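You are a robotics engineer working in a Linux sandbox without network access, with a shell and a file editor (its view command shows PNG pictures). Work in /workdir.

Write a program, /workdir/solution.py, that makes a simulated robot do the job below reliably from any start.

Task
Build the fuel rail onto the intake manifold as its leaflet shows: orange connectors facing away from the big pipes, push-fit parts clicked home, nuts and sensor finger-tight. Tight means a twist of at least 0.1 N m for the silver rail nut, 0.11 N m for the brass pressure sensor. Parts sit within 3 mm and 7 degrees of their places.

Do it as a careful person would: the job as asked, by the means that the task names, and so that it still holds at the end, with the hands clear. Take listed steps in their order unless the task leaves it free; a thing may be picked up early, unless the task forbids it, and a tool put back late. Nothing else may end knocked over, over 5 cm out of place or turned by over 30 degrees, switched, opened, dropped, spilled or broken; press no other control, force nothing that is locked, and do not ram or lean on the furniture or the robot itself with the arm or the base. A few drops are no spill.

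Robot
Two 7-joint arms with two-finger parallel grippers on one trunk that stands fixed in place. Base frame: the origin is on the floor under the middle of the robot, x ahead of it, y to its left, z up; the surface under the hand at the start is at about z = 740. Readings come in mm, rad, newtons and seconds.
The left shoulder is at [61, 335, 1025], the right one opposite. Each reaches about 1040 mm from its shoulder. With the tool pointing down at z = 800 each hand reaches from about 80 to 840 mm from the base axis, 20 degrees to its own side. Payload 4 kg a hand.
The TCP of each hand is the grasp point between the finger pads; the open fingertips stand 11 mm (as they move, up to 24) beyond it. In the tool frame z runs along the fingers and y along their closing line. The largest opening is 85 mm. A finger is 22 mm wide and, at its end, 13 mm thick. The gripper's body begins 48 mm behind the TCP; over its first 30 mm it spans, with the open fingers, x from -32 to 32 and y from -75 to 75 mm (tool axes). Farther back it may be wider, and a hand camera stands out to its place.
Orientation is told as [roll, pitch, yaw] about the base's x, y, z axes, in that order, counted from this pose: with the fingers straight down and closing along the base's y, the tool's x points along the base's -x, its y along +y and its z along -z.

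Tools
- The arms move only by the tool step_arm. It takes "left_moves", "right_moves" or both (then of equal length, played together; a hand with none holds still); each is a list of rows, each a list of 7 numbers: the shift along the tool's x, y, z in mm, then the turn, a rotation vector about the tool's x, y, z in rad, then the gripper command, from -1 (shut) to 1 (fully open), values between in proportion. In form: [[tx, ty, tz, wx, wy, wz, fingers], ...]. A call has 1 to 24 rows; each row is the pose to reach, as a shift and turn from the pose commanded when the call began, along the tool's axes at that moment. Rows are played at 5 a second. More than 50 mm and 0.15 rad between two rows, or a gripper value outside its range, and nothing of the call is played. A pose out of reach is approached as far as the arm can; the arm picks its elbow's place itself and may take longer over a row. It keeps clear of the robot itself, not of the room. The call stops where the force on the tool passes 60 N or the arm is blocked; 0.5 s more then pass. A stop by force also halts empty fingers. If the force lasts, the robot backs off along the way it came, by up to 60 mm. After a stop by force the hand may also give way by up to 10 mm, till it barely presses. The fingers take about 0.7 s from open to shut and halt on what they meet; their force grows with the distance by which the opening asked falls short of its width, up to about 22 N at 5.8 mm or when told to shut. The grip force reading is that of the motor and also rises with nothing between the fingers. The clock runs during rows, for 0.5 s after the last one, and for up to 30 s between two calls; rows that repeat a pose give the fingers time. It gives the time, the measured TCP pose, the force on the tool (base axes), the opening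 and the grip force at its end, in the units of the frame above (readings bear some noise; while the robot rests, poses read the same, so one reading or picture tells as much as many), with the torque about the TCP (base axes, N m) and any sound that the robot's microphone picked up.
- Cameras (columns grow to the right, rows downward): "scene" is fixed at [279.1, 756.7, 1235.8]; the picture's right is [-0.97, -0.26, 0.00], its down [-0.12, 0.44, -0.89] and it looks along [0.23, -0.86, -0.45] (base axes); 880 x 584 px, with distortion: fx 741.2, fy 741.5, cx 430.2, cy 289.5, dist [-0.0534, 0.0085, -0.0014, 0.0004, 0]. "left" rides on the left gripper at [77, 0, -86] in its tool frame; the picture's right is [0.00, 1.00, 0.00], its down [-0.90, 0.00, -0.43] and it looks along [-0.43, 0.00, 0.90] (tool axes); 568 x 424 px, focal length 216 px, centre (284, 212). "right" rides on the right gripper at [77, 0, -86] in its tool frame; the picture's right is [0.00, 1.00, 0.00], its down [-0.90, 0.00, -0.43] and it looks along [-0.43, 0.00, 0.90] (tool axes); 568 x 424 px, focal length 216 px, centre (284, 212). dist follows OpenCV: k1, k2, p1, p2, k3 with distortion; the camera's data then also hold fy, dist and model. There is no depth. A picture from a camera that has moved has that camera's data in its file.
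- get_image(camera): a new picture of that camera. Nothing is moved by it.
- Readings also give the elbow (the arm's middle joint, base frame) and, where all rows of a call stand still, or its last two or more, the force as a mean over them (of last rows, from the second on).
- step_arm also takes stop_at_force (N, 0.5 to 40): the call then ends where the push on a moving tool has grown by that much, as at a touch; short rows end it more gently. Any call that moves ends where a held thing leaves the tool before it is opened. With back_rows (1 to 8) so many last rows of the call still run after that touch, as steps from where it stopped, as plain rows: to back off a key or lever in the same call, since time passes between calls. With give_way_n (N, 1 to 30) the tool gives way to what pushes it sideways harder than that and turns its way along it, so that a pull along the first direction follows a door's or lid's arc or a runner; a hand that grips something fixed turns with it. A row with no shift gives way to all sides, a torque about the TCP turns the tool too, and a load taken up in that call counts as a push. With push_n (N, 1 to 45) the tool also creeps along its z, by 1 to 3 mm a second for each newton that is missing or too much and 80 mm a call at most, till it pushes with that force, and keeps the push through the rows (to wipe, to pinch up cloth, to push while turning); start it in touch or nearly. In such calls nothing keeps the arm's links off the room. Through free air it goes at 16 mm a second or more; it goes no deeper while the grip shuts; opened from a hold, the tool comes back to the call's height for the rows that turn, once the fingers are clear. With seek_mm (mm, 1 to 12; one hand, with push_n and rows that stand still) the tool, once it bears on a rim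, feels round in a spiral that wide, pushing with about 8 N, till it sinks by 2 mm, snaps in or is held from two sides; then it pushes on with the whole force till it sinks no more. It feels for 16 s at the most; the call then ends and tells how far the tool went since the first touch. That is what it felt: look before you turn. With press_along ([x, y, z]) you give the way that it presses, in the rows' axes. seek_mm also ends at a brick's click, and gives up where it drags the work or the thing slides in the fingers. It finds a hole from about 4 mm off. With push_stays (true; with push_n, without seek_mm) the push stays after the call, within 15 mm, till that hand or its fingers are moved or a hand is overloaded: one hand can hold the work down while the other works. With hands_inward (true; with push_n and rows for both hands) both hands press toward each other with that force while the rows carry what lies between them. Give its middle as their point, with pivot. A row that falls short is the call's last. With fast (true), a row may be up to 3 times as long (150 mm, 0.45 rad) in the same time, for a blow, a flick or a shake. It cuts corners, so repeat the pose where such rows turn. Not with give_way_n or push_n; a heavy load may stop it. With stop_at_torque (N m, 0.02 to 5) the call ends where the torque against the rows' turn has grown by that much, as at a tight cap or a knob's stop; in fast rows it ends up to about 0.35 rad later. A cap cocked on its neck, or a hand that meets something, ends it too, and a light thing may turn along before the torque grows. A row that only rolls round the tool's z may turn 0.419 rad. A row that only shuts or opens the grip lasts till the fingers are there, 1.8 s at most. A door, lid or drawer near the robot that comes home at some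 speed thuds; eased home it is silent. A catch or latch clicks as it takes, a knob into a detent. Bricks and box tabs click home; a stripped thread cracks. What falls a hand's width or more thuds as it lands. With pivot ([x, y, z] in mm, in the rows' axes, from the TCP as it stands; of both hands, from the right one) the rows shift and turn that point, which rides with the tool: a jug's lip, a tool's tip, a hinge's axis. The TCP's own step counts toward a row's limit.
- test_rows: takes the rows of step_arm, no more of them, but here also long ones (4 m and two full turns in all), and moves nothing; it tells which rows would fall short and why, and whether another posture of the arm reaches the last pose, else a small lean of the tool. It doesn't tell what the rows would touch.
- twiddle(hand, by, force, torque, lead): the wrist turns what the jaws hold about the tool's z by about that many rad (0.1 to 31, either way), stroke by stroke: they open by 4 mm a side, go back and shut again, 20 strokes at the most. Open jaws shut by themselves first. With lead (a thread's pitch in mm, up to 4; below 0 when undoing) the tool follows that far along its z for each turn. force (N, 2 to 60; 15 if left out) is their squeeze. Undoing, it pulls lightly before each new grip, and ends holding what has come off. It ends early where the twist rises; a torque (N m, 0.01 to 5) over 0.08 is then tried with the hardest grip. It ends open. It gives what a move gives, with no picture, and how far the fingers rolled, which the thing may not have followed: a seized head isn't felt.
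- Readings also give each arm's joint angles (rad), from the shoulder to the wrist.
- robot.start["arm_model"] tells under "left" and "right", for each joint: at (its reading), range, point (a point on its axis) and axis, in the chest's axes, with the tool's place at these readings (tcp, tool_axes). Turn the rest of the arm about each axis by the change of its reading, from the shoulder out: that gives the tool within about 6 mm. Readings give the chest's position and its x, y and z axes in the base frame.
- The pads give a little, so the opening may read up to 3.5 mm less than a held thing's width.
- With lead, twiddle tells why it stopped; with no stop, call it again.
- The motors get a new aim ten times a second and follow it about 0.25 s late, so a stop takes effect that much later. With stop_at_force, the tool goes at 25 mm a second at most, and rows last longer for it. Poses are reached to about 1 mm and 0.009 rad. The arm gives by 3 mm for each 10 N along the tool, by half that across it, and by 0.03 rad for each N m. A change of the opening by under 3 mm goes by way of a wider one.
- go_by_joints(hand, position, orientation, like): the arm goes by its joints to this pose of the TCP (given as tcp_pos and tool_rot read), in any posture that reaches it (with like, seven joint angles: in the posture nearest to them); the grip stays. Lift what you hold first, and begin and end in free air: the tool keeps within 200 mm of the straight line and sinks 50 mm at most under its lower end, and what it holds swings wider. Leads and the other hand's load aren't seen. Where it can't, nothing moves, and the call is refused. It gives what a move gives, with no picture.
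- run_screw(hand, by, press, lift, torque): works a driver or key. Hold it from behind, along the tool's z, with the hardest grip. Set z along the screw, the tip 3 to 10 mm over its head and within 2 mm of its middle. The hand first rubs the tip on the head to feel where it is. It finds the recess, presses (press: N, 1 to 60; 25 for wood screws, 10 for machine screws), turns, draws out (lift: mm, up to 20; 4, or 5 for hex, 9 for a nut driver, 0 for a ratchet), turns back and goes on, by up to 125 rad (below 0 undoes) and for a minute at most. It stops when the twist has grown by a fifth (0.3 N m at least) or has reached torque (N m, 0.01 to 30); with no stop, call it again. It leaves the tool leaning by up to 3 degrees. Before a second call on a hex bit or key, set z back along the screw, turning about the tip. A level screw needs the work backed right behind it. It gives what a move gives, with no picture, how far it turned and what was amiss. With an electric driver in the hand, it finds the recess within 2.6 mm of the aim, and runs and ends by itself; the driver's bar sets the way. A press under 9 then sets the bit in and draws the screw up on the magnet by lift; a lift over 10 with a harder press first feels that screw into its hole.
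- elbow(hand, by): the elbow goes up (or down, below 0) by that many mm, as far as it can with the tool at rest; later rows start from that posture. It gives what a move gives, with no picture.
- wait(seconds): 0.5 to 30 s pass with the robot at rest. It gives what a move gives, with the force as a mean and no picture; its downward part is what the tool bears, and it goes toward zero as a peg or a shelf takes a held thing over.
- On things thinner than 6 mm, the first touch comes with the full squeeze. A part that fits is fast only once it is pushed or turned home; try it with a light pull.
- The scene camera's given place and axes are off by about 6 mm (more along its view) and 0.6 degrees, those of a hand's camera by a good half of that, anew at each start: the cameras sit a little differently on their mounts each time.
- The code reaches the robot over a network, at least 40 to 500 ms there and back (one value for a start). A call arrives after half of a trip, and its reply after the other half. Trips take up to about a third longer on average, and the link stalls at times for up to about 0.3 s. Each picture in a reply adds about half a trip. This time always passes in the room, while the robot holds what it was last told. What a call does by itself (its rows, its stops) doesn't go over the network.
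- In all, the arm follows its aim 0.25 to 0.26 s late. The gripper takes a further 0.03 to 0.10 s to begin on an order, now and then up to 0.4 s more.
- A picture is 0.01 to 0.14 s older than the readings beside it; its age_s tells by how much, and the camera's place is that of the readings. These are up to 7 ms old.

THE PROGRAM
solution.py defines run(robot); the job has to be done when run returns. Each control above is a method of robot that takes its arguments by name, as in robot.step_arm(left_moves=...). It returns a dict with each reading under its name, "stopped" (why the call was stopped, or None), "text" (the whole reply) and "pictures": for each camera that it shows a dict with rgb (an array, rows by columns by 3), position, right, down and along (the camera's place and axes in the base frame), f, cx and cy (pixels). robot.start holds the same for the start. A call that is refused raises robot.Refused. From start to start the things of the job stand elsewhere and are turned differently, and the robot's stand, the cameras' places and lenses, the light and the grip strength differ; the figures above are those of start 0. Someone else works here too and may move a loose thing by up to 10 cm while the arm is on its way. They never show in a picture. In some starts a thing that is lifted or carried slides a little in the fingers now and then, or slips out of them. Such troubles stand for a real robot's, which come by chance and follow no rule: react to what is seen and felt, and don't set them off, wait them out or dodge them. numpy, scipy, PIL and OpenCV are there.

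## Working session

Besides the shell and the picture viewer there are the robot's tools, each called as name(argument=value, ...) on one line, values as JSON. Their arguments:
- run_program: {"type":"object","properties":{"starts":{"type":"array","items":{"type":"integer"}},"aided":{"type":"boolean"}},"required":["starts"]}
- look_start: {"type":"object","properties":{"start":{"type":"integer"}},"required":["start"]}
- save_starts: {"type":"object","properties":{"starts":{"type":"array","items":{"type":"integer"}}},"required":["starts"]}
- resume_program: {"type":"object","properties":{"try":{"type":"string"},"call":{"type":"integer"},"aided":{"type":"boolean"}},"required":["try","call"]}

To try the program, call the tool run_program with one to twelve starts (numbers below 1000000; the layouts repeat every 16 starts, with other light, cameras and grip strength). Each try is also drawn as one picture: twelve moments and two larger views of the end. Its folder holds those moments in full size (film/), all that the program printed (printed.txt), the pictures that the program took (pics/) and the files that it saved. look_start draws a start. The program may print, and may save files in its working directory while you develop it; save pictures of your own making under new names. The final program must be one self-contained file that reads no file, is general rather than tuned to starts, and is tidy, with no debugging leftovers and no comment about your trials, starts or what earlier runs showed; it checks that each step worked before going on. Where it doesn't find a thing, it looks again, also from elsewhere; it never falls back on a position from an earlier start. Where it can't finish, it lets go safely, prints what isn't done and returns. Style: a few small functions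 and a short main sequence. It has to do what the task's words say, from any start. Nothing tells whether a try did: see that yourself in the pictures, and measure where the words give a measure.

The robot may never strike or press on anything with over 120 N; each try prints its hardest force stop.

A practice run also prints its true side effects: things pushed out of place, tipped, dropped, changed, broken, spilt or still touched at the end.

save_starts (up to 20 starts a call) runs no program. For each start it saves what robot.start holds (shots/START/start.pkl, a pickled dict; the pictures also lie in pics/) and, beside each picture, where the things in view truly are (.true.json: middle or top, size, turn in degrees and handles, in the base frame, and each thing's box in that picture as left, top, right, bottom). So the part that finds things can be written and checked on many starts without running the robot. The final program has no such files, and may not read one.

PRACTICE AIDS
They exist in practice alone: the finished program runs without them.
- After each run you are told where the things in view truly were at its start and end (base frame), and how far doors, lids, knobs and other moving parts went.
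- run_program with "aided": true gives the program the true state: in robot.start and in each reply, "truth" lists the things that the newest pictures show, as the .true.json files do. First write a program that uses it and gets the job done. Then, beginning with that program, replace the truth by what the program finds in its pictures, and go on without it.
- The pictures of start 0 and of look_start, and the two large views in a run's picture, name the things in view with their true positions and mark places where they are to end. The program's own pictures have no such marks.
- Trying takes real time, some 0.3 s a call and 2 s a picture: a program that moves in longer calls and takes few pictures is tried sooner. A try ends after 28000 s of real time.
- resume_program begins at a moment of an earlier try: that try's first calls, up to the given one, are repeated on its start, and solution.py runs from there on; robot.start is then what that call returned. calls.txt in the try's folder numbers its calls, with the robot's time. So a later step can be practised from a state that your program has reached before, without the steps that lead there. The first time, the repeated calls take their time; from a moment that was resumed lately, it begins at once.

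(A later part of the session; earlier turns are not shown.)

View /workdir/pics/leaf.png

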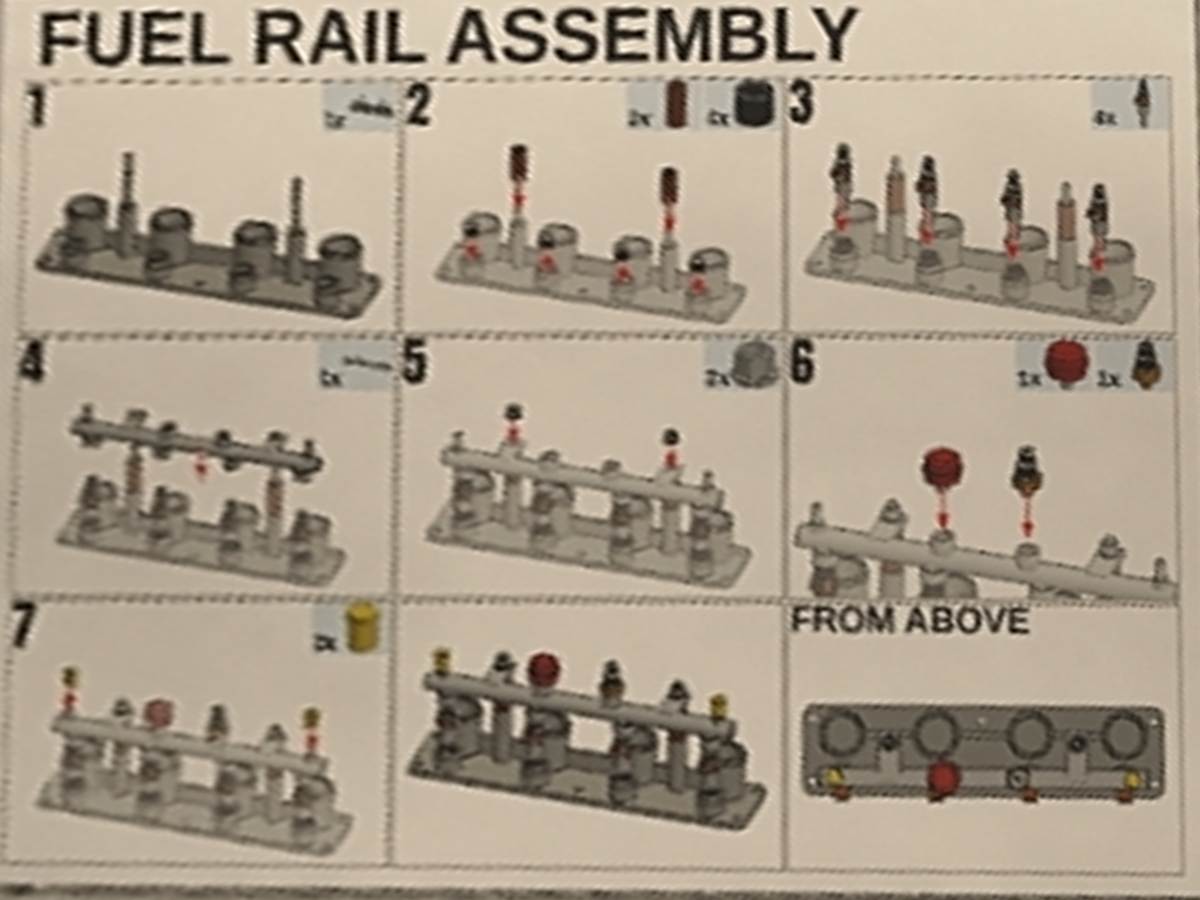

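```bash
cd /workdir; mkdir -p dev; cat > dev/x0.py <<'E'
import numpy as np, time, os, pickle
from scipy.spatial.transform import Rotation as Rot
R0=np.diag([-1.,1,-1])
def ori(r=0,p=0,y=0): return Rot.from_euler('xyz',[r,p,y]).as_matrix()@R0
class Arm:
    def __init__(s,robot,name):
        s.robot=robot; s.n=name; s.g=1; s.take(robot.start)
    def take(s,r):
        s.r=r
        s.p=np.array(r[s.n+'_tcp_pos'],float); s.R=ori(*r[s.n+'_tool_rot'])
    def move(s,p=None,R=None,g=None,step=45,rstep=0.14,**kw):
        p=s.p if p is None else np.array(p,float); R=s.R if R is None else R
        if g is not None: s.g=g
        while True:
            d=s.R.T@(p-s.p); w=Rot.from_matrix(s.R.T@R).as_rotvec()
            n=max(1,int(np.ceil(max(np.linalg.norm(d)/step,np.linalg.norm(w)/rstep))))
            rows=[[*(d*k/n),*(w*k/n),s.g] for k in range(1,min(n,24)+1)]
            t=time.time()
            r=s.robot.step_arm(**{s.n+'_moves':[[float(v) for v in x] for x in rows]},**kw)
            s.take(r)
            print('move',s.n,'n',n,'err',np.round(s.p-p,2),np.round(Rot.from_matrix(R.T@s.R).as_rotvec(),4),r['stopped'],list(r.get('pictures',{})),'t',r['t'],'real %.2f'%(time.time()-t))
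            if n<=24 or r['stopped']: return r
    def look(s,tag):
        t=time.time()
        r=s.robot.get_image(camera=s.n)
        pic=r['pictures'][s.n]
        pickle.dump(dict(pic=pic,p=s.p,R=s.R,truth=r.get('truth')),open(tag+'.pkl','wb'))
        print('look',tag,'real %.2f'%(time.time()-t),list(r.keys()))
        return pic
    def cam_at(s,c,R):
        s.move(np.array(c)-R@np.array([77,0,-86.]),R)
def run(robot):
    print(os.getcwd(), [a for a in dir(robot) if not a.startswith('_')])
    L=Arm(robot,'left'); Rr=Arm(robot,'right')
    r=Rr.move([400,-400,1000])
    print(r['text'])
    L.move([560,0,1000],ori(0,-0.6,0)); L.look('a0')
    L.move([660,0,1000],ori(0,-0.6,0)); L.look('a1')
    L.move([660,100,1000],ori(0,-0.6,0)); L.look('a2')
    L.move([520,100,900],ori(0,0,0)); L.look('a3')
    L.move([520,100,900],ori(0,0,0)); 
    L.move([520,100,900],ori(0,0,0)); 
    L.move([400,140,820],ori(0,0,0)); L.look('a4')
    print(robot.get_image(camera='scene')['text'])
E
cp dev/x0.py solution.py
```

```text
(no output)
```

run_program(starts=[0], aided=true)

```text
start 0: the program ran to its end; ended at 14 s after 14 calls; force stops 0; side effects: none; picture: runs/003_start0/film.png
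truly, at the start (base frame, mm): intake manifold middle [550.0, 1.0, 803.0], turned -90.0 degrees; fuel rail middle [643.0, 3.0, 778.0], turned -90.0 degrees; injector grommet middle [381.0, 195.0, 747.0], turned 130.0 degrees; injector grommet middle [358.0, -10.0, 747.0], turned -179.0 degrees; injector grommet middle [432.0, -204.0, 747.0], turned 174.0 degrees; injector grommet middle [435.0, 254.0, 747.0], turned 137.0 degrees; rail spacer middle [362.0, -83.0, 760.0], turned -148.0 degrees; rail spacer middle [480.0, -284.0, 760.0], turned -66.0 degrees; brass pressure sensor middle [330.0, -221.0, 760.0], turned 144.0 degrees; red pulse damper middle [368.0, 144.0, 757.0], turned -89.0 degrees; fuel injector middle [360.0, 92.0, 748.0], turned 178.0 degrees; fuel injector middle [495.0, 240.0, 748.0], turned -167.0 degrees; fuel injector middle [322.0, 183.0, 748.0], turned -150.0 degrees; fuel injector middle [699.0, 7.0, 748.0], turned 0.0 degrees; silver rail nut middle [381.0, -201.0, 745.0], turned 9.0 degrees; yellow dust cap middle [478.0, -6.0, 749.0], turned 65.0 degrees
truly, at the end (base frame, mm): intake manifold middle [550.0, 1.0, 803.0], turned -90.0 degrees; fuel rail middle [643.0, 3.0, 778.0], turned -90.0 degrees; injector grommet middle [381.0, 195.0, 747.0], turned 130.0 degrees; injector grommet middle [358.0, -10.0, 747.0], turned -179.0 degrees; injector grommet middle [432.0, -204.0, 747.0], turned 174.0 degrees; injector grommet middle [435.0, 254.0, 747.0], turned 137.0 degrees; rail spacer middle [362.0, -83.0, 760.0], turned -148.0 degrees; rail spacer middle [480.0, -284.0, 760.0], turned -66.0 degrees; brass pressure sensor middle [330.0, -221.0, 760.0], turned 144.0 degrees; red pulse damper middle [368.0, 144.0, 757.0],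 turned -89.0 degrees; fuel injector middle [360.0, 92.0, 748.0], turned 178.0 degrees; fuel injector middle [495.0, 240.0, 748.0], turned -167.0 degrees; fuel injector middle [322.0, 183.0, 748.0], turned -150.0 degrees; fuel injector middle [699.0, 7.0, 748.0], turned 0.0 degrees; silver rail nut middle [381.0, -201.0, 745.0], turned 9.0 degrees; yellow dust cap middle [478.0, -6.0, 749.0], turned 65.0 degrees
/workdir/runs/003_start0 ['Refused', 'start']
move right n 4 err [-0.3  0.4 -0.1] [-0.003 -0.003 -0.002] None [] t 1.5 real 1.70
t: 1.5
left_tcp_pos: [535.3, 92.9, 988.1]
left_tool_rot: [0.0, 0.0, 0.002]
left_contact_force: [0.7, -0.7, 0.6]
left_moment: [0.03, 0.0, 0.01]
left_gripper_width: 85.0
left_gripper_force: 0.2
left_joint angles: [0.201, 0.621, -0.482, 1.248, 0.281, 1.339, 2.473]
left_elbow: [299.4, 286.7, 1369.1]
right_tcp_pos: [399.7, -399.6, 999.9]
right_tool_rot: [0.003, -0.003, 0.002]
right_contact_force: [0.6, 0.3, -0.1]
right_moment: [-0.04, -0.02, 0.01]
right_gripper_width: 85.4
right_gripper_force: 0.1
right_joint angles: [-1.122, 0.342, -1.183, 1.834, 0.339, 1.189, 2.974]
right_elbow: [110.4, -458.0, 1424.0]
right joints allow a turn about the tool's z of: [6.283, -1.047]
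chest position: [-0.0, 0.1, 1024.9]
chest axes: [[1.0, 0.0, 0.0], [0.0, 1.0, 0.0], [0.0, 0.0, 1.0]]
move left n 5 err [-0.8 -1.4 -1. ] [0.0011 0.003  0.0017] None [] t 3.3 real 1.93
look a0 real 1.70 ['stopped', 'text', 'taken', 'truth', 'pictures']
move left n 3 err [ 1.2  2.  -0.4] [ 0.002  0.001 -0.   ] None [] t 5.1 real 1.57
look a1 real 2.27 ['stopped', 'text', 'taken', 'truth', 'pictures']
move left n 3 err [-0.7  1.   2.7] [-0.0028 -0.005  -0.0041] None [] t 7.0 real 1.66
look a2 real 1.41 ['stopped', 'text', 'taken', 'truth', 'pictures']
move left n 5 err [-1.7 -0.8 -1. ] [-0.    -0.002 -0.002] None [] t 9.2 real 2.08
look a3 real 1.52 ['stopped', 'text', 'taken', 'truth', 'pictures']
move left n 1 err [ 0.5 -0.2 -0.8] [ 0.     0.002 -0.002] None [] t 10.6 real 1.38
move left n 1 err [0.8 0.5 0.7] [-0.     0.002  0.007] None [] t 11.6 real 2.07
move left n 4 err [ 1.3 -1.4 -0.4] [-0.002 -0.002 -0.002] None [] t 13.2 real 1.59
look a4 real 1.48 ['stopped', 'text', 'taken', 'truth', 'pictures']
taken
```

```bash
cd /workdir; ls runs/003_start0 runs/003_start0/pics; cat runs/003_start0/calls.txt | cut -c1-200; cat > show.py <<'E'
import sys,cv2,pickle,numpy as np
# show.py out scale cols files...
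out,sc,cols=sys.argv[1],float(sys.argv[2]),int(sys.argv[3])
ims=[]
for f in sys.argv[4:]:
    crop=None
    if '@' in f: f,c=f.split('@'); crop=list(map(int,c.split(',')))
    im=pickle.load(open(f,'rb'))['pic']['rgb'][:,:,::-1] if f.endswith('pkl') else cv2.imread(f)
    if crop: im=im[crop[1]:crop[3],crop[0]:crop[2]]
    im=cv2.resize(np.ascontiguousarray(im),None,fx=sc,fy=sc,interpolation=cv2.INTER_CUBIC)
    cv2.putText(im,f.split('/')[-1][:-4],(3,12),0,0.45,(0,255,255),1)
    ims.append(im)
H=max(i.shape[0] for i in ims);W=max(i.shape[1] for i in ims)
ims=[np.pad(i,((0,H-i.shape[0]),(0,W-i.shape[1]),(0,0))) for i in ims]
while len(ims)%cols: ims.append(ims[0]*0)
cv2.imwrite('pics/'+out+'.png',np.vstack([np.hstack(ims[i:i+cols]) for i in range(0,len(ims),cols)]))
E
python3 show.py v 1.4 2 runs/003_start0/a{1,2,3,4}.pkl
```

```text
runs/003_start0:
a0.pkl
a1.pkl
a2.pkl
a3.pkl
a4.pkl
calls.txt
film
film.png
pics
printed.txt
solution.py

runs/003_start0/pics:
000_left.json
000_left.png
000_right.json
000_right.png
000_scene.json
000_scene.png
003_left.json
003_left.png
006_left.json
006_left.png
008_left.json
008_left.png
010_left.json
010_left.png
015_left.json
015_left.png
016_scene.json
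016_scene.png
1 1.5 s step_arm
2 3.3 s step_arm
3 3.6 s get_image
4 5.1 s step_arm
5 5.4 s get_image
6 7.0 s step_arm
7 7.3 s get_image
8 9.2 s step_arm
9 9.5 s get_image
10 10.6 s step_arm
11 11.6 s step_arm
12 13.2 s step_arm
13 13.5 s get_image
14 13.9 s get_image
```

View /workdir/pics/v.png

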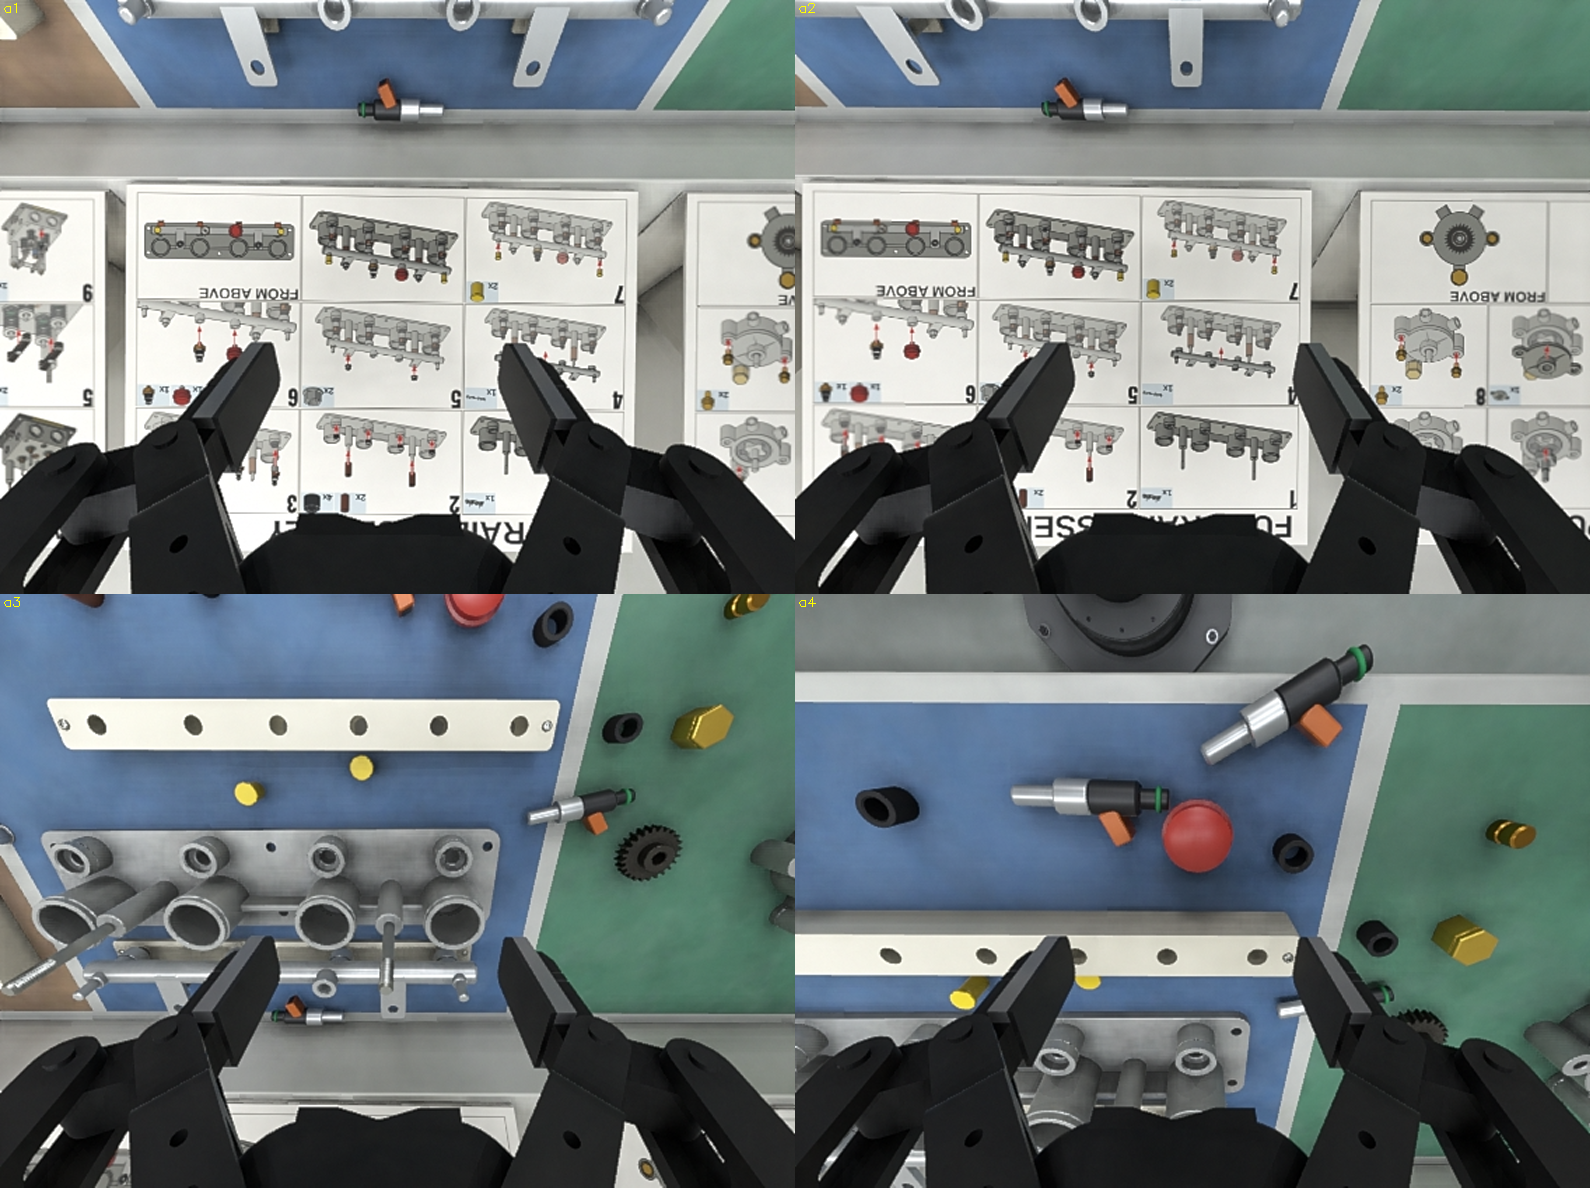

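```bash
cd /workdir; cat > dev/base.py <<'E'
import numpy as np, time, os, pickle
from scipy.spatial.transform import Rotation as Rot
R0=np.diag([-1.,1,-1])
def ori(r=0,p=0,y=0): return Rot.from_euler('xyz',[r,p,y]).as_matrix()@R0
class Arm:
    def __init__(s,robot,name):
        s.robot=robot; s.n=name; s.g=1; s.take(robot.start); s.cp=s.p.copy(); s.cR=s.R.copy()
    def take(s,r):
        s.r=r
        s.p=np.array(r[s.n+'_tcp_pos'],float); s.R=ori(*r[s.n+'_tool_rot'])
    def move(s,p=None,R=None,g=None,step=45,rstep=0.14,hold=0,**kw):
        p=s.cp if p is None else np.array(p,float); R=s.cR if R is None else R
        if g is not None: s.g=g
        while True:
            d=s.cR.T@(p-s.cp); w=Rot.from_matrix(s.cR.T@R).as_rotvec()
            n=max(1,int(np.ceil(max(np.linalg.norm(d)/step,np.linalg.norm(w)/rstep))))
            m=min(n,24-hold)
            rows=[[*(d*k/n),*(w*k/n),s.g] for k in range(1,m+1)]
            rows+=rows[-1:]*hold
            t=time.time()
            r=s.robot.step_arm(**{s.n+'_moves':[[float(v) for v in x] for x in rows]},**kw)
            s.take(r)
            s.cp=s.cp+s.cR@d*m/n; s.cR=s.cR@Rot.from_rotvec(w*m/n).as_matrix()
            print('mv',s.n[0],n,'p',s.p,'err',np.round(s.p-p,1),np.round(1000*Rot.from_matrix(s.R@R.T).as_rotvec()),'F',r[s.n+'_contact_force'],'w',r[s.n+'_gripper_width'],r['stopped'] or '','t',r['t'],'real %.1f'%(time.time()-t))
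            if r['stopped']: s.cp=s.p.copy(); s.cR=s.R.copy()
            if n<=m or r['stopped']: return r
    def look(s,tag):
        r=s.robot.get_image(camera=s.n)
        pic=r['pictures'][s.n]
        pickle.dump(dict(pic=pic,p=s.p,R=s.R,truth=r.get('truth'),w=s.r[s.n+'_gripper_width']),open(tag+'.pkl','wb'))
        return pic
    def cam_at(s,c,R,**kw):
        s.move(np.array(c)-R@np.array([77,0,-86.]),R,**kw)
E
cat > dev/x1.py <<'E'
def run(robot):
    L=Arm(robot,'left'); Rr=Arm(robot,'right')
    Rr.move([400,-450,1000])
    k=0
    def shot(p,R):
        nonlocal k
        L.move(p,R,hold=1); L.look('b%02d'%k); k+=1
    shot([520,100,900],ori(0,0,0))
    for i in range(3): L.move()
    L.move([520,101,900]);L.move([520,102,900]);L.move([520,102,899]);L.move([521,102,899])
    shot([520,-60,900],ori(0,0,0))
    shot([440,0,900],ori(0,-.4,0))
    shot([500,0,900],ori(0,.4,0))
    shot([480,60,890],ori(0,0,.8))
    shot([480,100,890],ori(0,0,1.57))
    shot([480,-20,890],ori(0,0,1.57))
    shot([480,60,890],ori(0,0,0))
    shot([480,-40,890],ori(0,0,-.8))
    shot([480,0,890],ori(0,0,-1.57))
    shot([480,-120,890],ori(0,0,-1.57))
    shot([590,-100,890],ori(0,0,0))
    shot([590,0,890],ori(0,0,0))
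    shot([590,100,890],ori(0,0,0))
    shot([690,100,860],ori(0,0,0))
    shot([690,0,860],ori(0,0,0))
    shot([690,-100,860],ori(0,0,0))
    L.move([690,0,960])
    shot([770,-80,960],ori(0,-.6,0))
    shot([770,80,960],ori(0,-.6,0))
    shot([820,0,1060],ori(0,-.9,0))
    L.move([600,0,1000],ori())
    L.move([400,0,900],ori())
    shot([400,-83,815],ori(0,0,0))
    shot([400,-200,815],ori(0,0,0))
    shot([330,-200,830],ori(0,0.5,0))
    shot([450,-200,830],ori(0,-0.5,0))
    L.move([420,100,850],ori())
    shot([410,120,800],ori(0,0,0))
    shot([330,140,820],ori(0,0.5,0))
    shot([440,140,820],ori(0,-0.7,0))
    shot([470,100,830],ori(0,-0.9,0))
    shot([470,-60,830],ori(0,-0.9,0))
E
cat dev/base.py dev/x1.py > solution.py
```

```text
(no output)
```

run_program(starts=[0])

```text
start 0: the program ran to its end; ended at 88 s after 70 calls; force stops 0; side effects: none; picture: runs/004_start0/film.png
truly, at the start (base frame, mm): intake manifold middle [550.0, 1.0, 803.0], turned -90.0 degrees; fuel rail middle [643.0, 3.0, 778.0], turned -90.0 degrees; injector grommet middle [381.0, 195.0, 747.0], turned 130.0 degrees; injector grommet middle [358.0, -10.0, 747.0], turned -179.0 degrees; injector grommet middle [432.0, -204.0, 747.0], turned 174.0 degrees; injector grommet middle [435.0, 254.0, 747.0], turned 137.0 degrees; rail spacer middle [362.0, -83.0, 760.0], turned -148.0 degrees; rail spacer middle [480.0, -284.0, 760.0], turned -66.0 degrees; brass pressure sensor middle [330.0, -221.0, 760.0], turned 144.0 degrees; red pulse damper middle [368.0, 144.0, 757.0], turned -89.0 degrees; fuel injector middle [360.0, 92.0, 748.0], turned 178.0 degrees; fuel injector middle [495.0, 240.0, 748.0], turned -167.0 degrees; fuel injector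 middle [322.0, 183.0, 748.0], turned -150.0 degrees; fuel injector middle [699.0, 7.0, 748.0], turned 0.0 degrees; silver rail nut middle [381.0, -201.0, 745.0], turned 9.0 degrees; yellow dust cap middle [478.0, -6.0, 749.0], turned 65.0 degrees
truly, at the end (base frame, mm): intake manifold middle [550.0, 1.0, 803.0], turned -90.0 degrees; fuel rail middle [643.0, 3.0, 778.0], turned -90.0 degrees; injector grommet middle [381.0, 195.0, 747.0], turned 130.0 degrees; injector grommet middle [358.0, -10.0, 747.0], turned -179.0 degrees; injector grommet middle [432.0, -204.0, 747.0], turned 174.0 degrees; injector grommet middle [435.0, 254.0, 747.0], turned 137.0 degrees; rail spacer middle [362.0, -83.0, 760.0], turned -148.0 degrees; rail spacer middle [480.0, -284.0, 760.0], turned -66.0 degrees; brass pressure sensor middle [330.0, -221.0, 760.0], turned 144.0 degrees; red pulse damper middle [368.0, 144.0, 757.0], turned -89.0 degrees; fuel injector middle [360.0, 92.0, 748.0], turned 178.0 degrees; fuel injector middle [495.0, 240.0, 748.0], turned -167.0 degrees; fuel injector middle [322.0, 183.0, 748.0], turned -150.0 degrees; fuel injector middle [699.0, 7.0, 748.0], turned 0.0 degrees; silver rail nut middle [381.0, -201.0, 745.0], turned 9.0 degrees; yellow dust cap middle [478.0, -6.0, 749.0], turned 65.0 degrees
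6.1 real 1.6
mv l 12 p [589.1  15.8 890.9] err [ -0.9 115.8   0.9] [  0.  -2. 101.] F [0.0, 0.0, -0.4] w 85.0  t 39.9 real 4.4
mv l 3 p [577.3 114.  890.8] err [-12.7 114.    0.8] [-2. -4. 99.] F [-0.2, -0.2, 0.1] w 85.0  t 41.9 real 2.3
mv l 3 p [568.8 214.9 892. ] err [-21.2 114.9   2. ] [-2. -4. 99.] F [-0.3, 0.0, -0.1] w 85.0  t 43.9 real 2.0
mv l 3 p [668.6 225.1 860.4] err [-21.4 125.1   0.4] [ 0. -2. 99.] F [-1.3, -0.3, -0.1] w 85.0  t 45.9 real 2.1
mv l 3 p [681.1 125.2 861. ] err [ -8.9 125.2   1. ] [ 2. -4. 99.] F [-0.3, -0.5, 0.7] w 85.0  t 48.0 real 2.2
mv l 3 p [686.4  25.3 859.1] err [ -3.6 125.3  -0.9] [ 0. -4. 99.] F [0.0, 0.2, 0.5] w 85.0  t 50.2 real 2.5
mv l 4 p [677.4 123.4 961.5] err [-12.6 123.4   1.5] [-4. -4. 98.] F [-0.4, -0.4, 0.6] w 85.0  t 52.3 real 2.2
mv l 5 p [765.4  53.4 961.2] err [ -4.6 133.4   1.2] [  2.   0. 100.] F [0.6, -0.8, 0.0] w 85.0  t 54.2 real 3.8
mv l 4 p [750.8 213.1 959. ] err [-19.2 133.1  -1. ] [ 0.  0. 99.] F [-0.2, 0.1, -0.4] w 85.0  t 56.6 real 3.0
mv l 4 p [ 806.3  139.  1060.8] err [-13.7 139.    0.8] [  1.  -4. 102.] F [-1.1, -0.8, 0.0] w 85.0  t 59.0 real 3.3
mv l 7 p [588.  118.3 999.9] err [-1.200e+01  1.183e+02 -1.000e-01] [ -6.  -7. 101.] F [0.7, -0.9, 0.2] w 85.0  t 61.6 real 3.0
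mv l 5 p [391.2  95.8 900.8] err [-8.8 95.8  0.8] [ -2.  -2. 100.] F [0.5, -0.4, -0.3] w 85.0  t 64.2 real 3.6
mv l 3 p [399.1  13.1 816.2] err [-0.9 96.1  1.2] [ -2.  -4. 100.] F [0.2, 0.5, -0.1] w 85.0  t 66.5 real 3.9
mv l 3 p [ 411.7 -104.3  815.9] err [11.7 95.7  0.9] [  0.  -2. 100.] F [-0.2, -0.2, -0.9] w 85.0  t 68.5 real 2.0
mv l 4 p [ 340.5 -110.2  830. ] err [10.5 89.8  0. ] [-2. -1. 99.] F [0.4, -0.1, 0.4] w 85.0  t 70.8 real 2.2
mv l 8 p [459.2 -97.2 829.7] err [  9.2 102.8  -0.3] [  1.   1. 100.] F [0.1, -0.4, 0.6] w 85.0  t 73.9 real 3.2
mv l 7 p [397.4 198.3 852.3] err [-22.6  98.3   2.3] [ -7.  -3. 101.] F [0.1, -0.1, -0.3] w 85.0  t 76.5 real 3.4
mv l 2 p [387.6 215.4 800.8] err [-22.4  95.4   0.8] [ -2.  -2. 103.] F [0.2, -1.1, -0.3] w 85.0  t 77.8 real 3.6
mv l 4 p [304.9 229.2 820.7] err [-25.1  89.2   0.7] [ -4.  -1. 101.] F [0.3, -0.1, 0.2] w 85.0  t 80.0 real 2.6
mv l 9 p [395.1 237.4 819.6] err [-44.9  97.4  -0.4] [-12. 237. 101.] F [-0.2, 0.9, -0.4] w 85.0  t 83.0 real 3.9
mv l 2 p [430.5 200.9 822.9] err [-39.5 100.9  -7.1] [ -9. 233. 100.] F [0.3, 0.3, -0.4] w 85.0  t 84.9 real 2.4
mv l 4 p [447.8  39.9 821.7] err [-22.2  99.9  -8.3] [ -8. 235.  99.] F [0.3, 0.9, 0.7] w 85.0  t 87.1 real 2.7
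```

```bash
cd /workdir; head -22 runs/004_start0/printed.txt; python3 show.py v 0.7 4 runs/004_start0/b{00,01,02,03,04,05,06,07,08,09,10,11,12,13,14,15}.pkl
```

```text
mv r 5 p [ 400.7 -451.1 1000.9] err [ 0.7 -1.1  0.9] [0. 0. 2.] F [0.6, 0.3, 0.7] w 85.4  t 2.5 real 3.0
mv l 2 p [520.8 101.  901.5] err [0.8 1.  1.5] [0. 0. 2.] F [-0.2, -0.7, 0.3] w 85.0  t 3.9 real 1.7
mv l 1 p [520.9 100.7 901.9] err [0.9 0.7 1.9] [0. 0. 0.] F [-0.1, 0.3, -0.1] w 85.0  t 5.3 real 1.4
mv l 1 p [520.9 100.7 901.8] err [0.9 0.7 1.8] [0. 0. 0.] F [-0.1, 0.0, 0.7] w 85.0  t 6.3 real 2.2
mv l 1 p [520.9 100.6 901.9] err [0.9 0.6 1.9] [0. 0. 0.] F [0.2, 0.3, 0.2] w 85.0  t 7.2 real 1.1
mv l 1 p [520.9 100.7 901.8] err [ 0.9 -0.3  1.8] [0. 0. 2.] F [0.2, 0.3, 0.3] w 85.0  t 8.2 real 1.3
mv l 1 p [520.4 102.6 900.3] err [0.4 0.6 0.3] [0. 0. 2.] F [0.1, 0.5, 0.3] w 85.0  t 9.2 real 1.2
mv l 1 p [520.7 102.4 899.5] err [0.7 0.4 0.5] [0. 0. 0.] F [0.8, 0.7, -1.1] w 85.0  t 10.2 real 1.2
mv l 1 p [521.9 101.5 898.3] err [ 0.9 -0.5 -0.7] [0. 0. 0.] F [0.0, 0.6, 0.3] w 85.0  t 11.2 real 1.2
mv l 4 p [517.9 -59.4 898.4] err [-2.1  0.6 -1.6] [2. 0. 0.] F [-0.3, 0.4, 0.6] w 85.0  t 13.0 real 3.1
mv l 3 p [ 4.405e+02 -8.000e-01  9.006e+02] err [ 0.5 -0.8  0.6] [ 0. -3.  3.] F [0.8, 0.5, -0.4] w 85.0  t 15.1 real 2.2
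mv l 6 p [ 5.000e+02 -4.000e-01  9.012e+02] err [ 0.  -0.4  1.2] [-3. -6.  1.] F [-0.2, -0.7, 0.1] w 85.0  t 17.7 real 2.7
mv l 7 p [480.4  60.5 890.2] err [0.4 0.5 0.2] [-1. -1.  3.] F [0.1, 0.3, 1.3] w 85.0  t 20.5 real 2.9
mv l 6 p [479.7 100.  889.3] err [-0.3  0.  -0.7] [-2.  3.  1.] F [-0.6, 0.1, 0.7] w 85.0  t 23.1 real 2.5
mv l 3 p [478.5 -20.1 888.7] err [-1.5 -0.1 -1.3] [-2.  3. -1.] F [0.0, -0.2, 0.9] w 85.0  t 25.2 real 2.1
mv l 12 p [481.1  59.7 890. ] err [ 1.1 -0.3  0. ] [-2. -0.  3.] F [0.5, -0.9, -0.1] w 85.0  t 29.1 real 4.1
mv l 6 p [480.1 -40.1 889.1] err [ 0.1 -0.1 -0.9] [-1. -1. -1.] F [-0.2, 0.0, -0.2] w 85.0  t 31.7 real 2.8
mv l 6 p [479.9  -4.4 890.1] err [-0.1 -4.4  0.1] [  2.   3. 100.] F [0.3, 0.5, 0.5] w 85.0  t 34.6 real 3.4
mv l 3 p [479.9 -15.9 890.5] err [-1.000e-01  1.041e+02  5.000e-01] [  2.   3. 100.] F [-0.5, 0.2, -0.3] w 85.0  t 36.1 real 1.6
mv l 12 p [589.1  15.8 890.9] err [ -0.9 115.8   0.9] [  0.  -2. 101.] F [0.0, 0.0, -0.4] w 85.0  t 39.9 real 4.4
mv l 3 p [577.3 114.  890.8] err [-12.7 114.    0.8] [-2. -4. 99.] F [-0.2, -0.2, 0.1] w 85.0  t 41.9 real 2.3
mv l 3 p [568.8 214.9 892. ] err [-21.2 114.9   2. ] [-2. -4. 99.] F [-0.3, 0.0, -0.1] w 85.0  t 43.9 real 2.0
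```

View /workdir/pics/v.png

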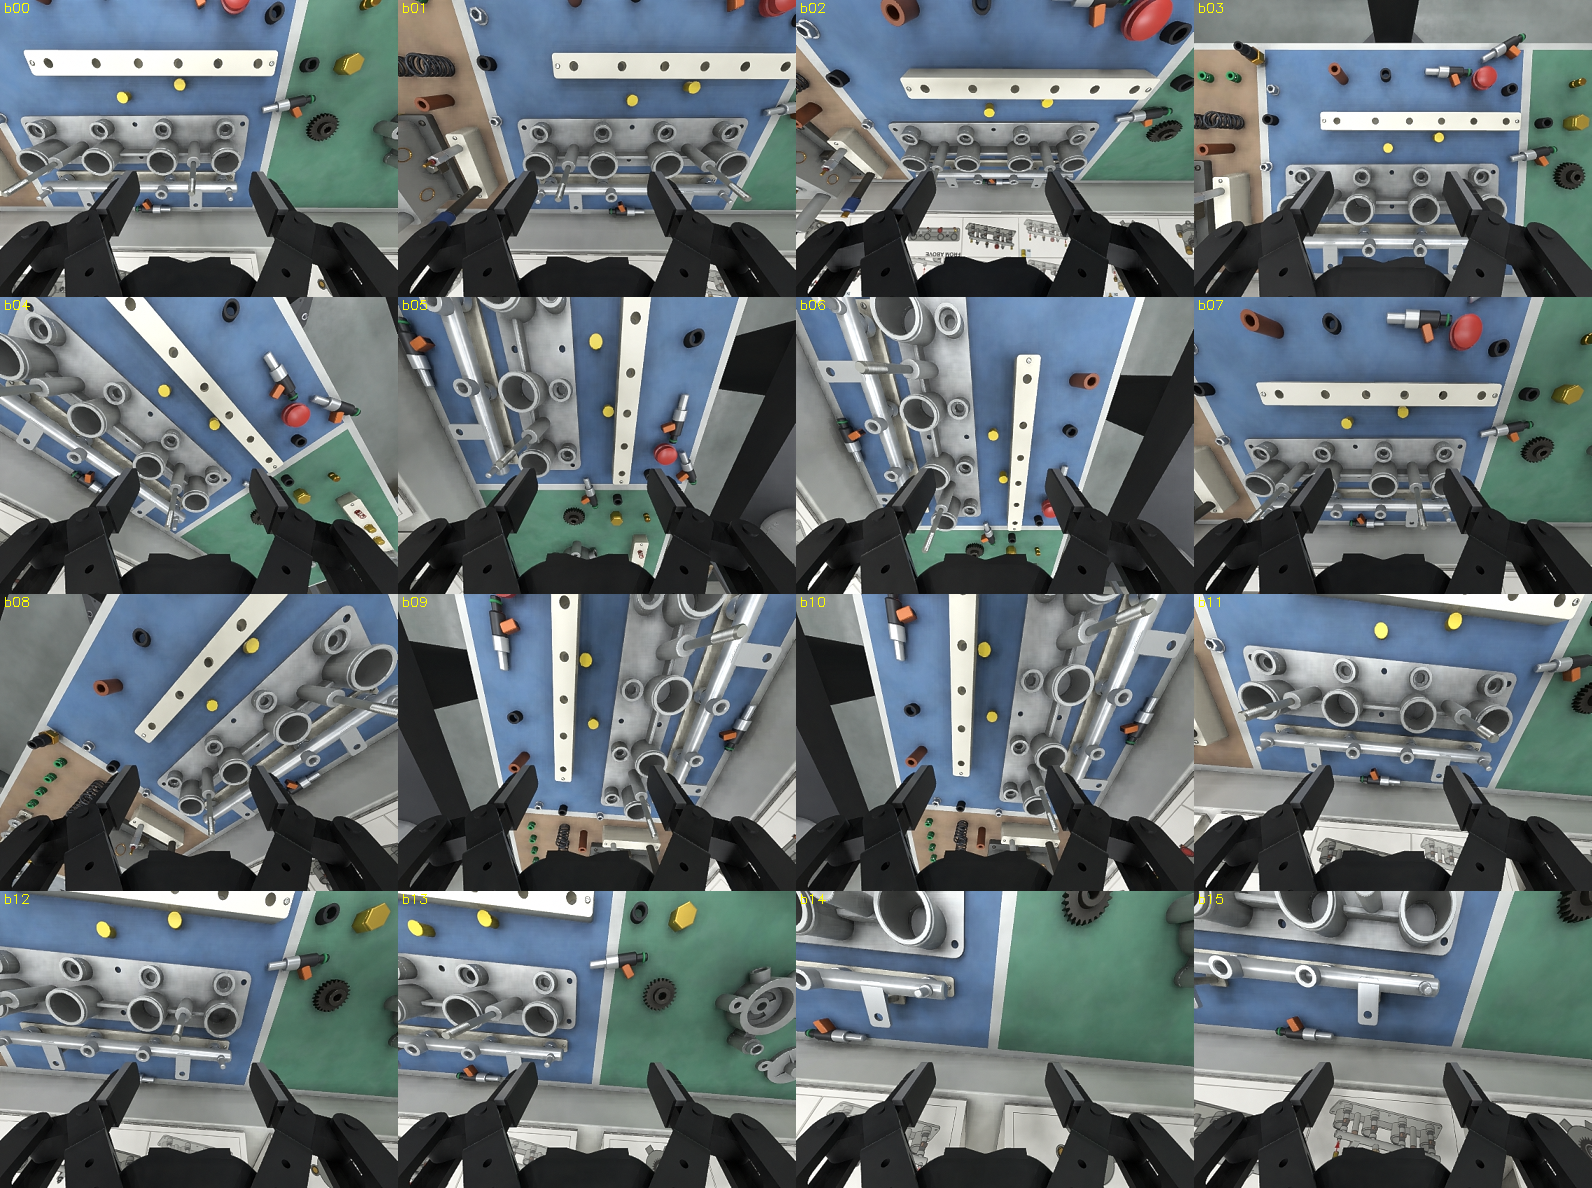

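```bash
cd /workdir; python3 - <<'E'
import pickle,cv2,numpy as np
ims=[pickle.load(open(f'runs/004_start0/b{k}.pkl','rb'))['pic']['rgb'][::-1,::-1,::-1] for k in (17,19)]
ims=[cv2.resize(np.ascontiguousarray(i[60:,150:]),None,fx=2,fy=2,interpolation=cv2.INTER_CUBIC) for i in ims]
cv2.imwrite('pics/v.png',np.hstack(ims))
E
python3 show.py w 0.9 3 runs/004_start0/b{20,21,22,23,24,25,26,27,28}.pkl@0,0,568,300
```

```text
(no output)
```

View /workdir/pics/v.png

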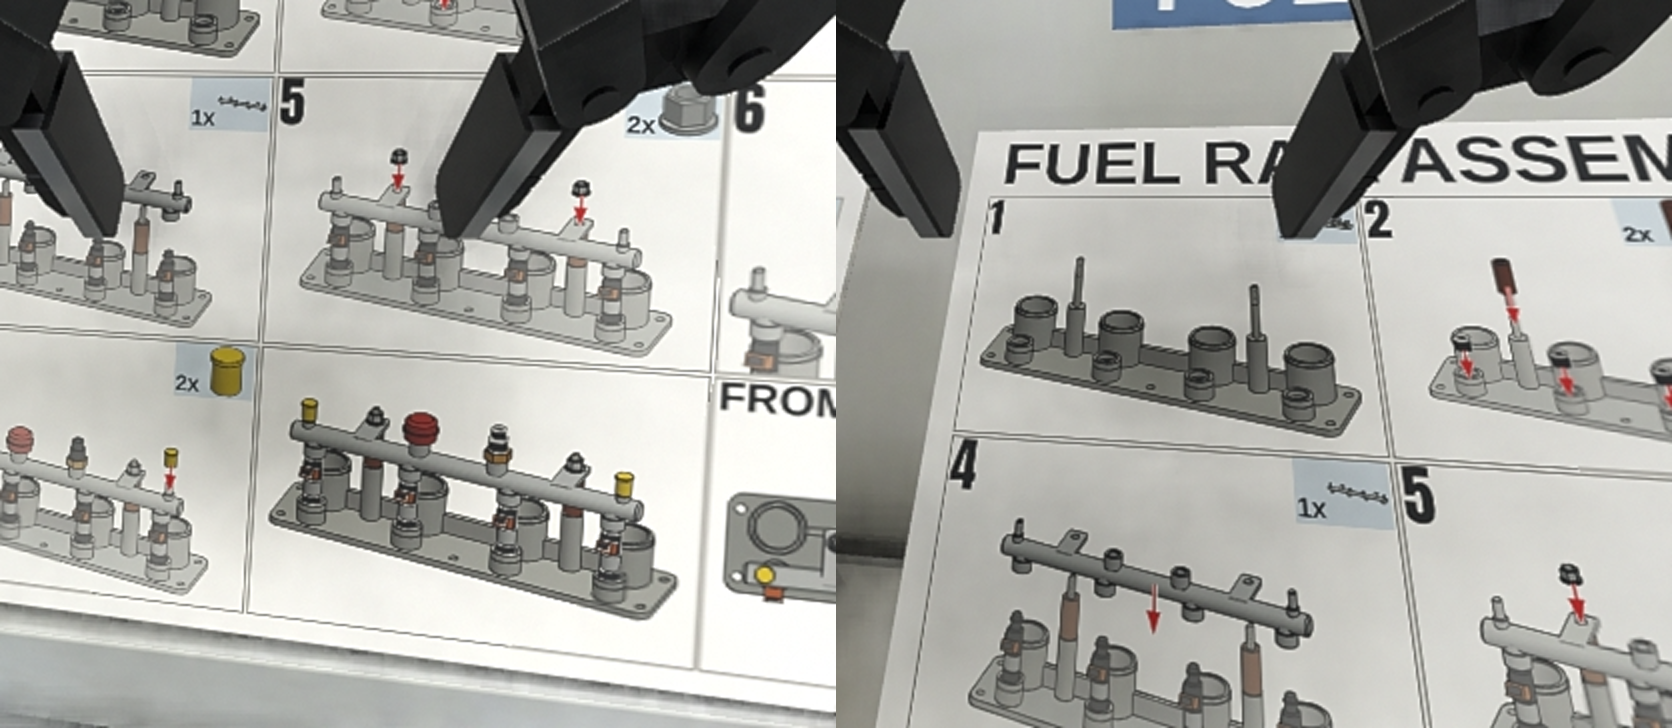

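View /workdir/pics/w.png

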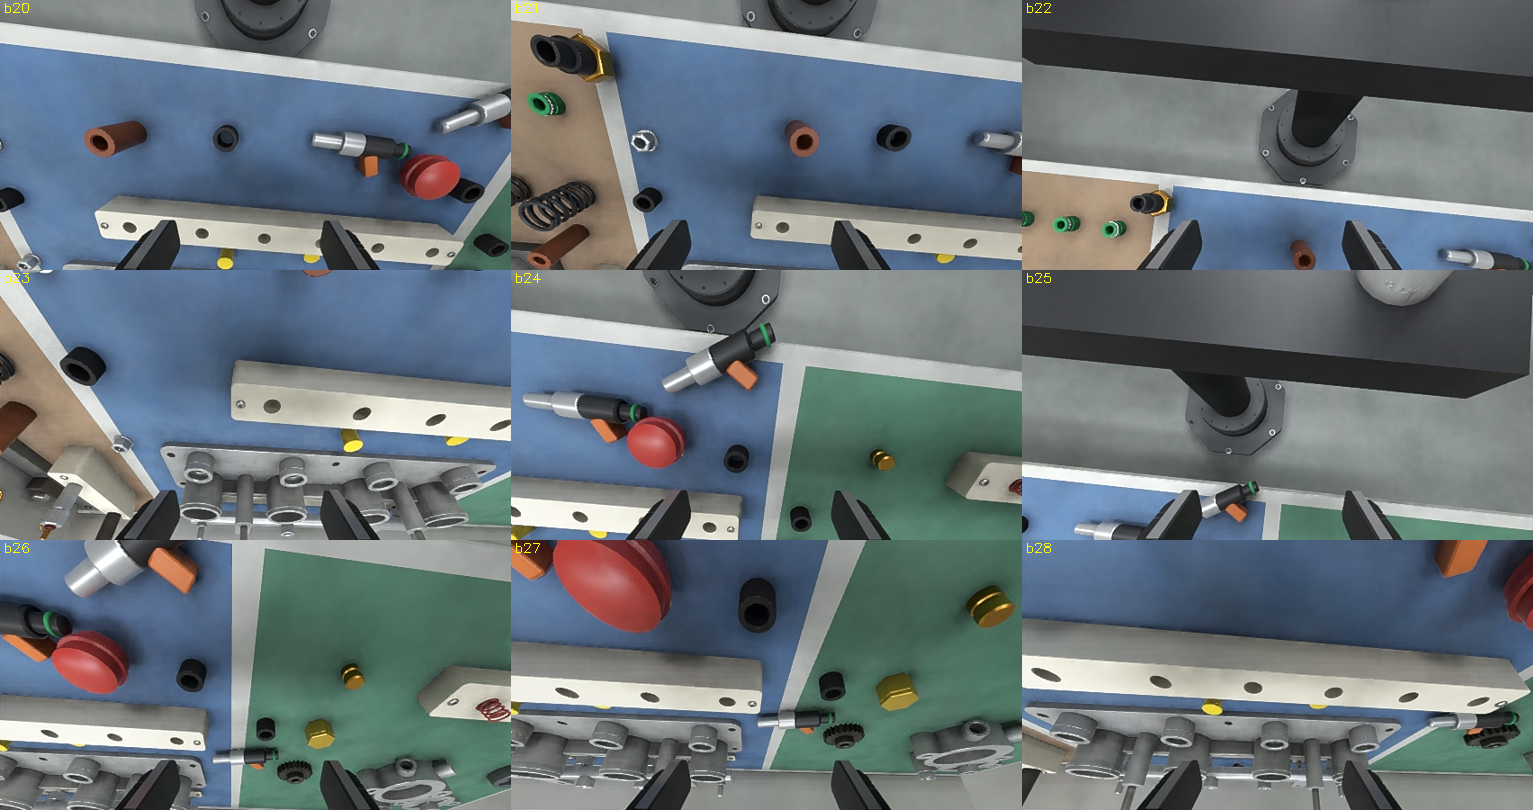

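```bash
cd /workdir; python3 - <<'E'
import pickle,numpy as np
from scipy.spatial.transform import Rotation as Rot
R0=np.diag([-1.,1,-1])
for s in range(16):
    st=pickle.load(open(f'shots/{s}/start.pkl','rb'))
    o=[]
    for h in('left','right'):
        p=st['pictures'][h]
        R=Rot.from_euler('xyz',st[h+'_tool_rot']).as_matrix()@R0
        o.append((p['rgb'].shape[:2],p['f'],p['cx'],p['cy'],p.get('dist'),np.round(R.T@(p['position']-np.array(st[h+'_tcp_pos'])),1).tolist(),np.round(R.T@p['along'],3).tolist(),st[h+'_joint angles'][6]))
    print(s,*o[0],'|',*o[1][1:])
print(list(p))
for k in range(0,29,3):
    d=pickle.load(open(f'runs/004_start0/b{k:02d}.pkl','rb'));p=d['pic'];R=d['R']
    print(np.round(R.T@(p['position']-d['p']),2),np.round(R.T@p['along'],4),np.round(R.T@p['right'],4),p['age_s'])
E
```

```text
0 (424, 568) 216.1 284.0 212.0 None [76.8, 0.0, -86.3] [-0.429, 0.001, 0.903] 2.473 | 216.1 284.0 212.0 None [76.7, 0.5, -86.1] [-0.43, 0.001, 0.903] 2.519
1 (424, 568) 216.1 284.0 212.0 None [76.7, 0.1, -86.3] [-0.432, -0.001, 0.902] -2.737 | 216.1 284.0 212.0 None [75.8, -0.2, -83.4] [-0.432, -0.001, 0.902] 2.351
2 (424, 568) 216.1 284.0 212.0 None [76.8, 0.2, -86.0] [-0.43, -0.001, 0.903] 2.52 | 216.1 284.0 212.0 None [76.5, -0.2, -86.1] [-0.43, -0.001, 0.903] 2.496
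3 (424, 568) 216.1 284.0 212.0 None [76.4, -0.3, -86.2] [-0.43, -0.001, 0.903] 2.576 | 216.1 284.0 212.0 None [77.0, 0.1, -85.8] [-0.43, -0.0, 0.903] 2.454
4 (424, 568) 216.1 284.0 212.0 None [76.5, 0.3, -86.4] [-0.429, -0.001, 0.903] 2.793 | 216.1 284.0 212.0 None [77.1, 0.2, -85.9] [-0.429, -0.001, 0.903] 2.489
5 (424, 568) 216.1 284.0 212.0 None [76.9, 0.1, -86.2] [-0.431, 0.0, 0.902] 2.738 | 216.1 284.0 212.0 None [76.2, -0.2, -86.1] [-0.43, -0.0, 0.903] 2.473
6 (424, 568) 216.1 284.0 212.0 None [77.2, 0.2, -86.2] [-0.43, 0.001, 0.903] -2.704 | 216.1 284.0 212.0 None [76.8, 0.3, -85.7] [-0.431, -0.001, 0.902] 2.452
7 (424, 568) 216.1 284.0 212.0 None [76.9, 0.1, -86.2] [-0.43, -0.0, 0.903] 2.62 | 216.1 284.0 212.0 None [76.7, 0.2, -85.9] [-0.43, -0.0, 0.903] 2.499
8 (424, 568) 216.1 284.0 212.0 None [76.9, -0.2, -86.3] [-0.431, 0.0, 0.902] -2.534 | 216.1 284.0 212.0 None [77.4, 0.2, -86.3] [-0.431, 0.0, 0.902] 2.389
9 (424, 568) 216.1 284.0 212.0 None [76.6, 0.1, -86.5] [-0.43, -0.001, 0.903] 2.66 | 216.1 284.0 212.0 None [76.2, -0.2, -85.8] [-0.43, -0.001, 0.903] 2.461
10 (424, 568) 216.1 284.0 212.0 None [76.5, -0.1, -86.3] [-0.432, 0.001, 0.902] 2.616 | 216.1 284.0 212.0 None [77.0, 0.1, -85.9] [-0.432, 0.001, 0.902] 2.421
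11 (424, 568) 216.1 284.0 212.0 None [77.1, -0.1, -86.1] [-0.43, 0.001, 0.903] 2.642 | 216.1 284.0 212.0 None [76.9, -0.4, -86.1] [-0.43, 0.0, 0.903] 2.449
12 (424, 568) 216.1 284.0 212.0 None [76.8, 0.1, -86.1] [-0.431, 0.001, 0.902] -2.658 | 216.1 284.0 212.0 None [76.4, -0.3, -85.9] [-0.431, 0.0, 0.902] 2.34
13 (424, 568) 216.1 284.0 212.0 None [77.1, -0.3, -86.5] [-0.431, -0.001, 0.902] 2.534 | 216.1 284.0 212.0 None [76.8, 0.4, -86.0] [-0.43, -0.0, 0.903] 2.501
14 (424, 568) 216.1 284.0 212.0 None [76.3, 0.0, -85.2] [-0.43, 0.0, 0.903] 2.412 | 216.1 284.0 212.0 None [76.4, 0.1, -86.2] [-0.43, 0.0, 0.903] 2.368
15 (424, 568) 216.1 284.0 212.0 None [76.8, 0.1, -86.2] [-0.431, -0.001, 0.902] 2.512 | 216.1 284.0 212.0 None [76.8, -0.3, -86.0] [-0.432, 0.0, 0.902] 2.452
['position', 'right', 'down', 'along', 'f', 'cx', 'cy', 'age_s', 'rgb']
[ 7.67e+01 -5.00e-02 -8.64e+01] [-4.293e-01  5.000e-04  9.032e-01] [ 2.e-04  1.e+00 -5.e-04] 0.048
[ 76.78  -0.36 -85.69] [-4.289e-01 -1.000e-04  9.034e-01] [1.3e-03 1.0e+00 6.0e-04] 0.049
[ 76.67   0.12 -86.25] [-0.431   0.0017  0.9022] [ 1.7e-03  1.0e+00 -9.0e-04] 0.047
[ 76.38  -0.49 -86.55] [-4.290e-01  4.000e-04  9.033e-01] [1.7000e-03 1.0001e+00 4.0000e-04] 0.023
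[ 76.87  -0.54 -86.61] [-0.4284  0.003   0.9035] [ 0.0013  1.     -0.0027] 0.028
[ 77.03   0.22 -86.61] [-4.288e-01 -9.000e-04  9.034e-01] [0.0011 1.     0.0015] 0.048
[ 7.695e+01 -1.000e-02 -8.633e+01] [-0.4304  0.0022  0.9027] [ 0.0011  1.     -0.0019] 0.042
[ 76.79   0.18 -86.65] [-4.305e-01 -7.000e-04  9.026e-01] [8.0e-04 1.0e+00 1.1e-03] 0.052
[ 7.701e+01  6.000e-02 -8.655e+01] [-4.293e-01  9.000e-04  9.032e-01] [ 9.e-04  1.e+00 -6.e-04] 0.024
[ 76.83  -0.22 -86.21] [-0.4291  0.0012  0.9032] [-5.0e-04  1.0e+00 -1.4e-03] 0.04
```

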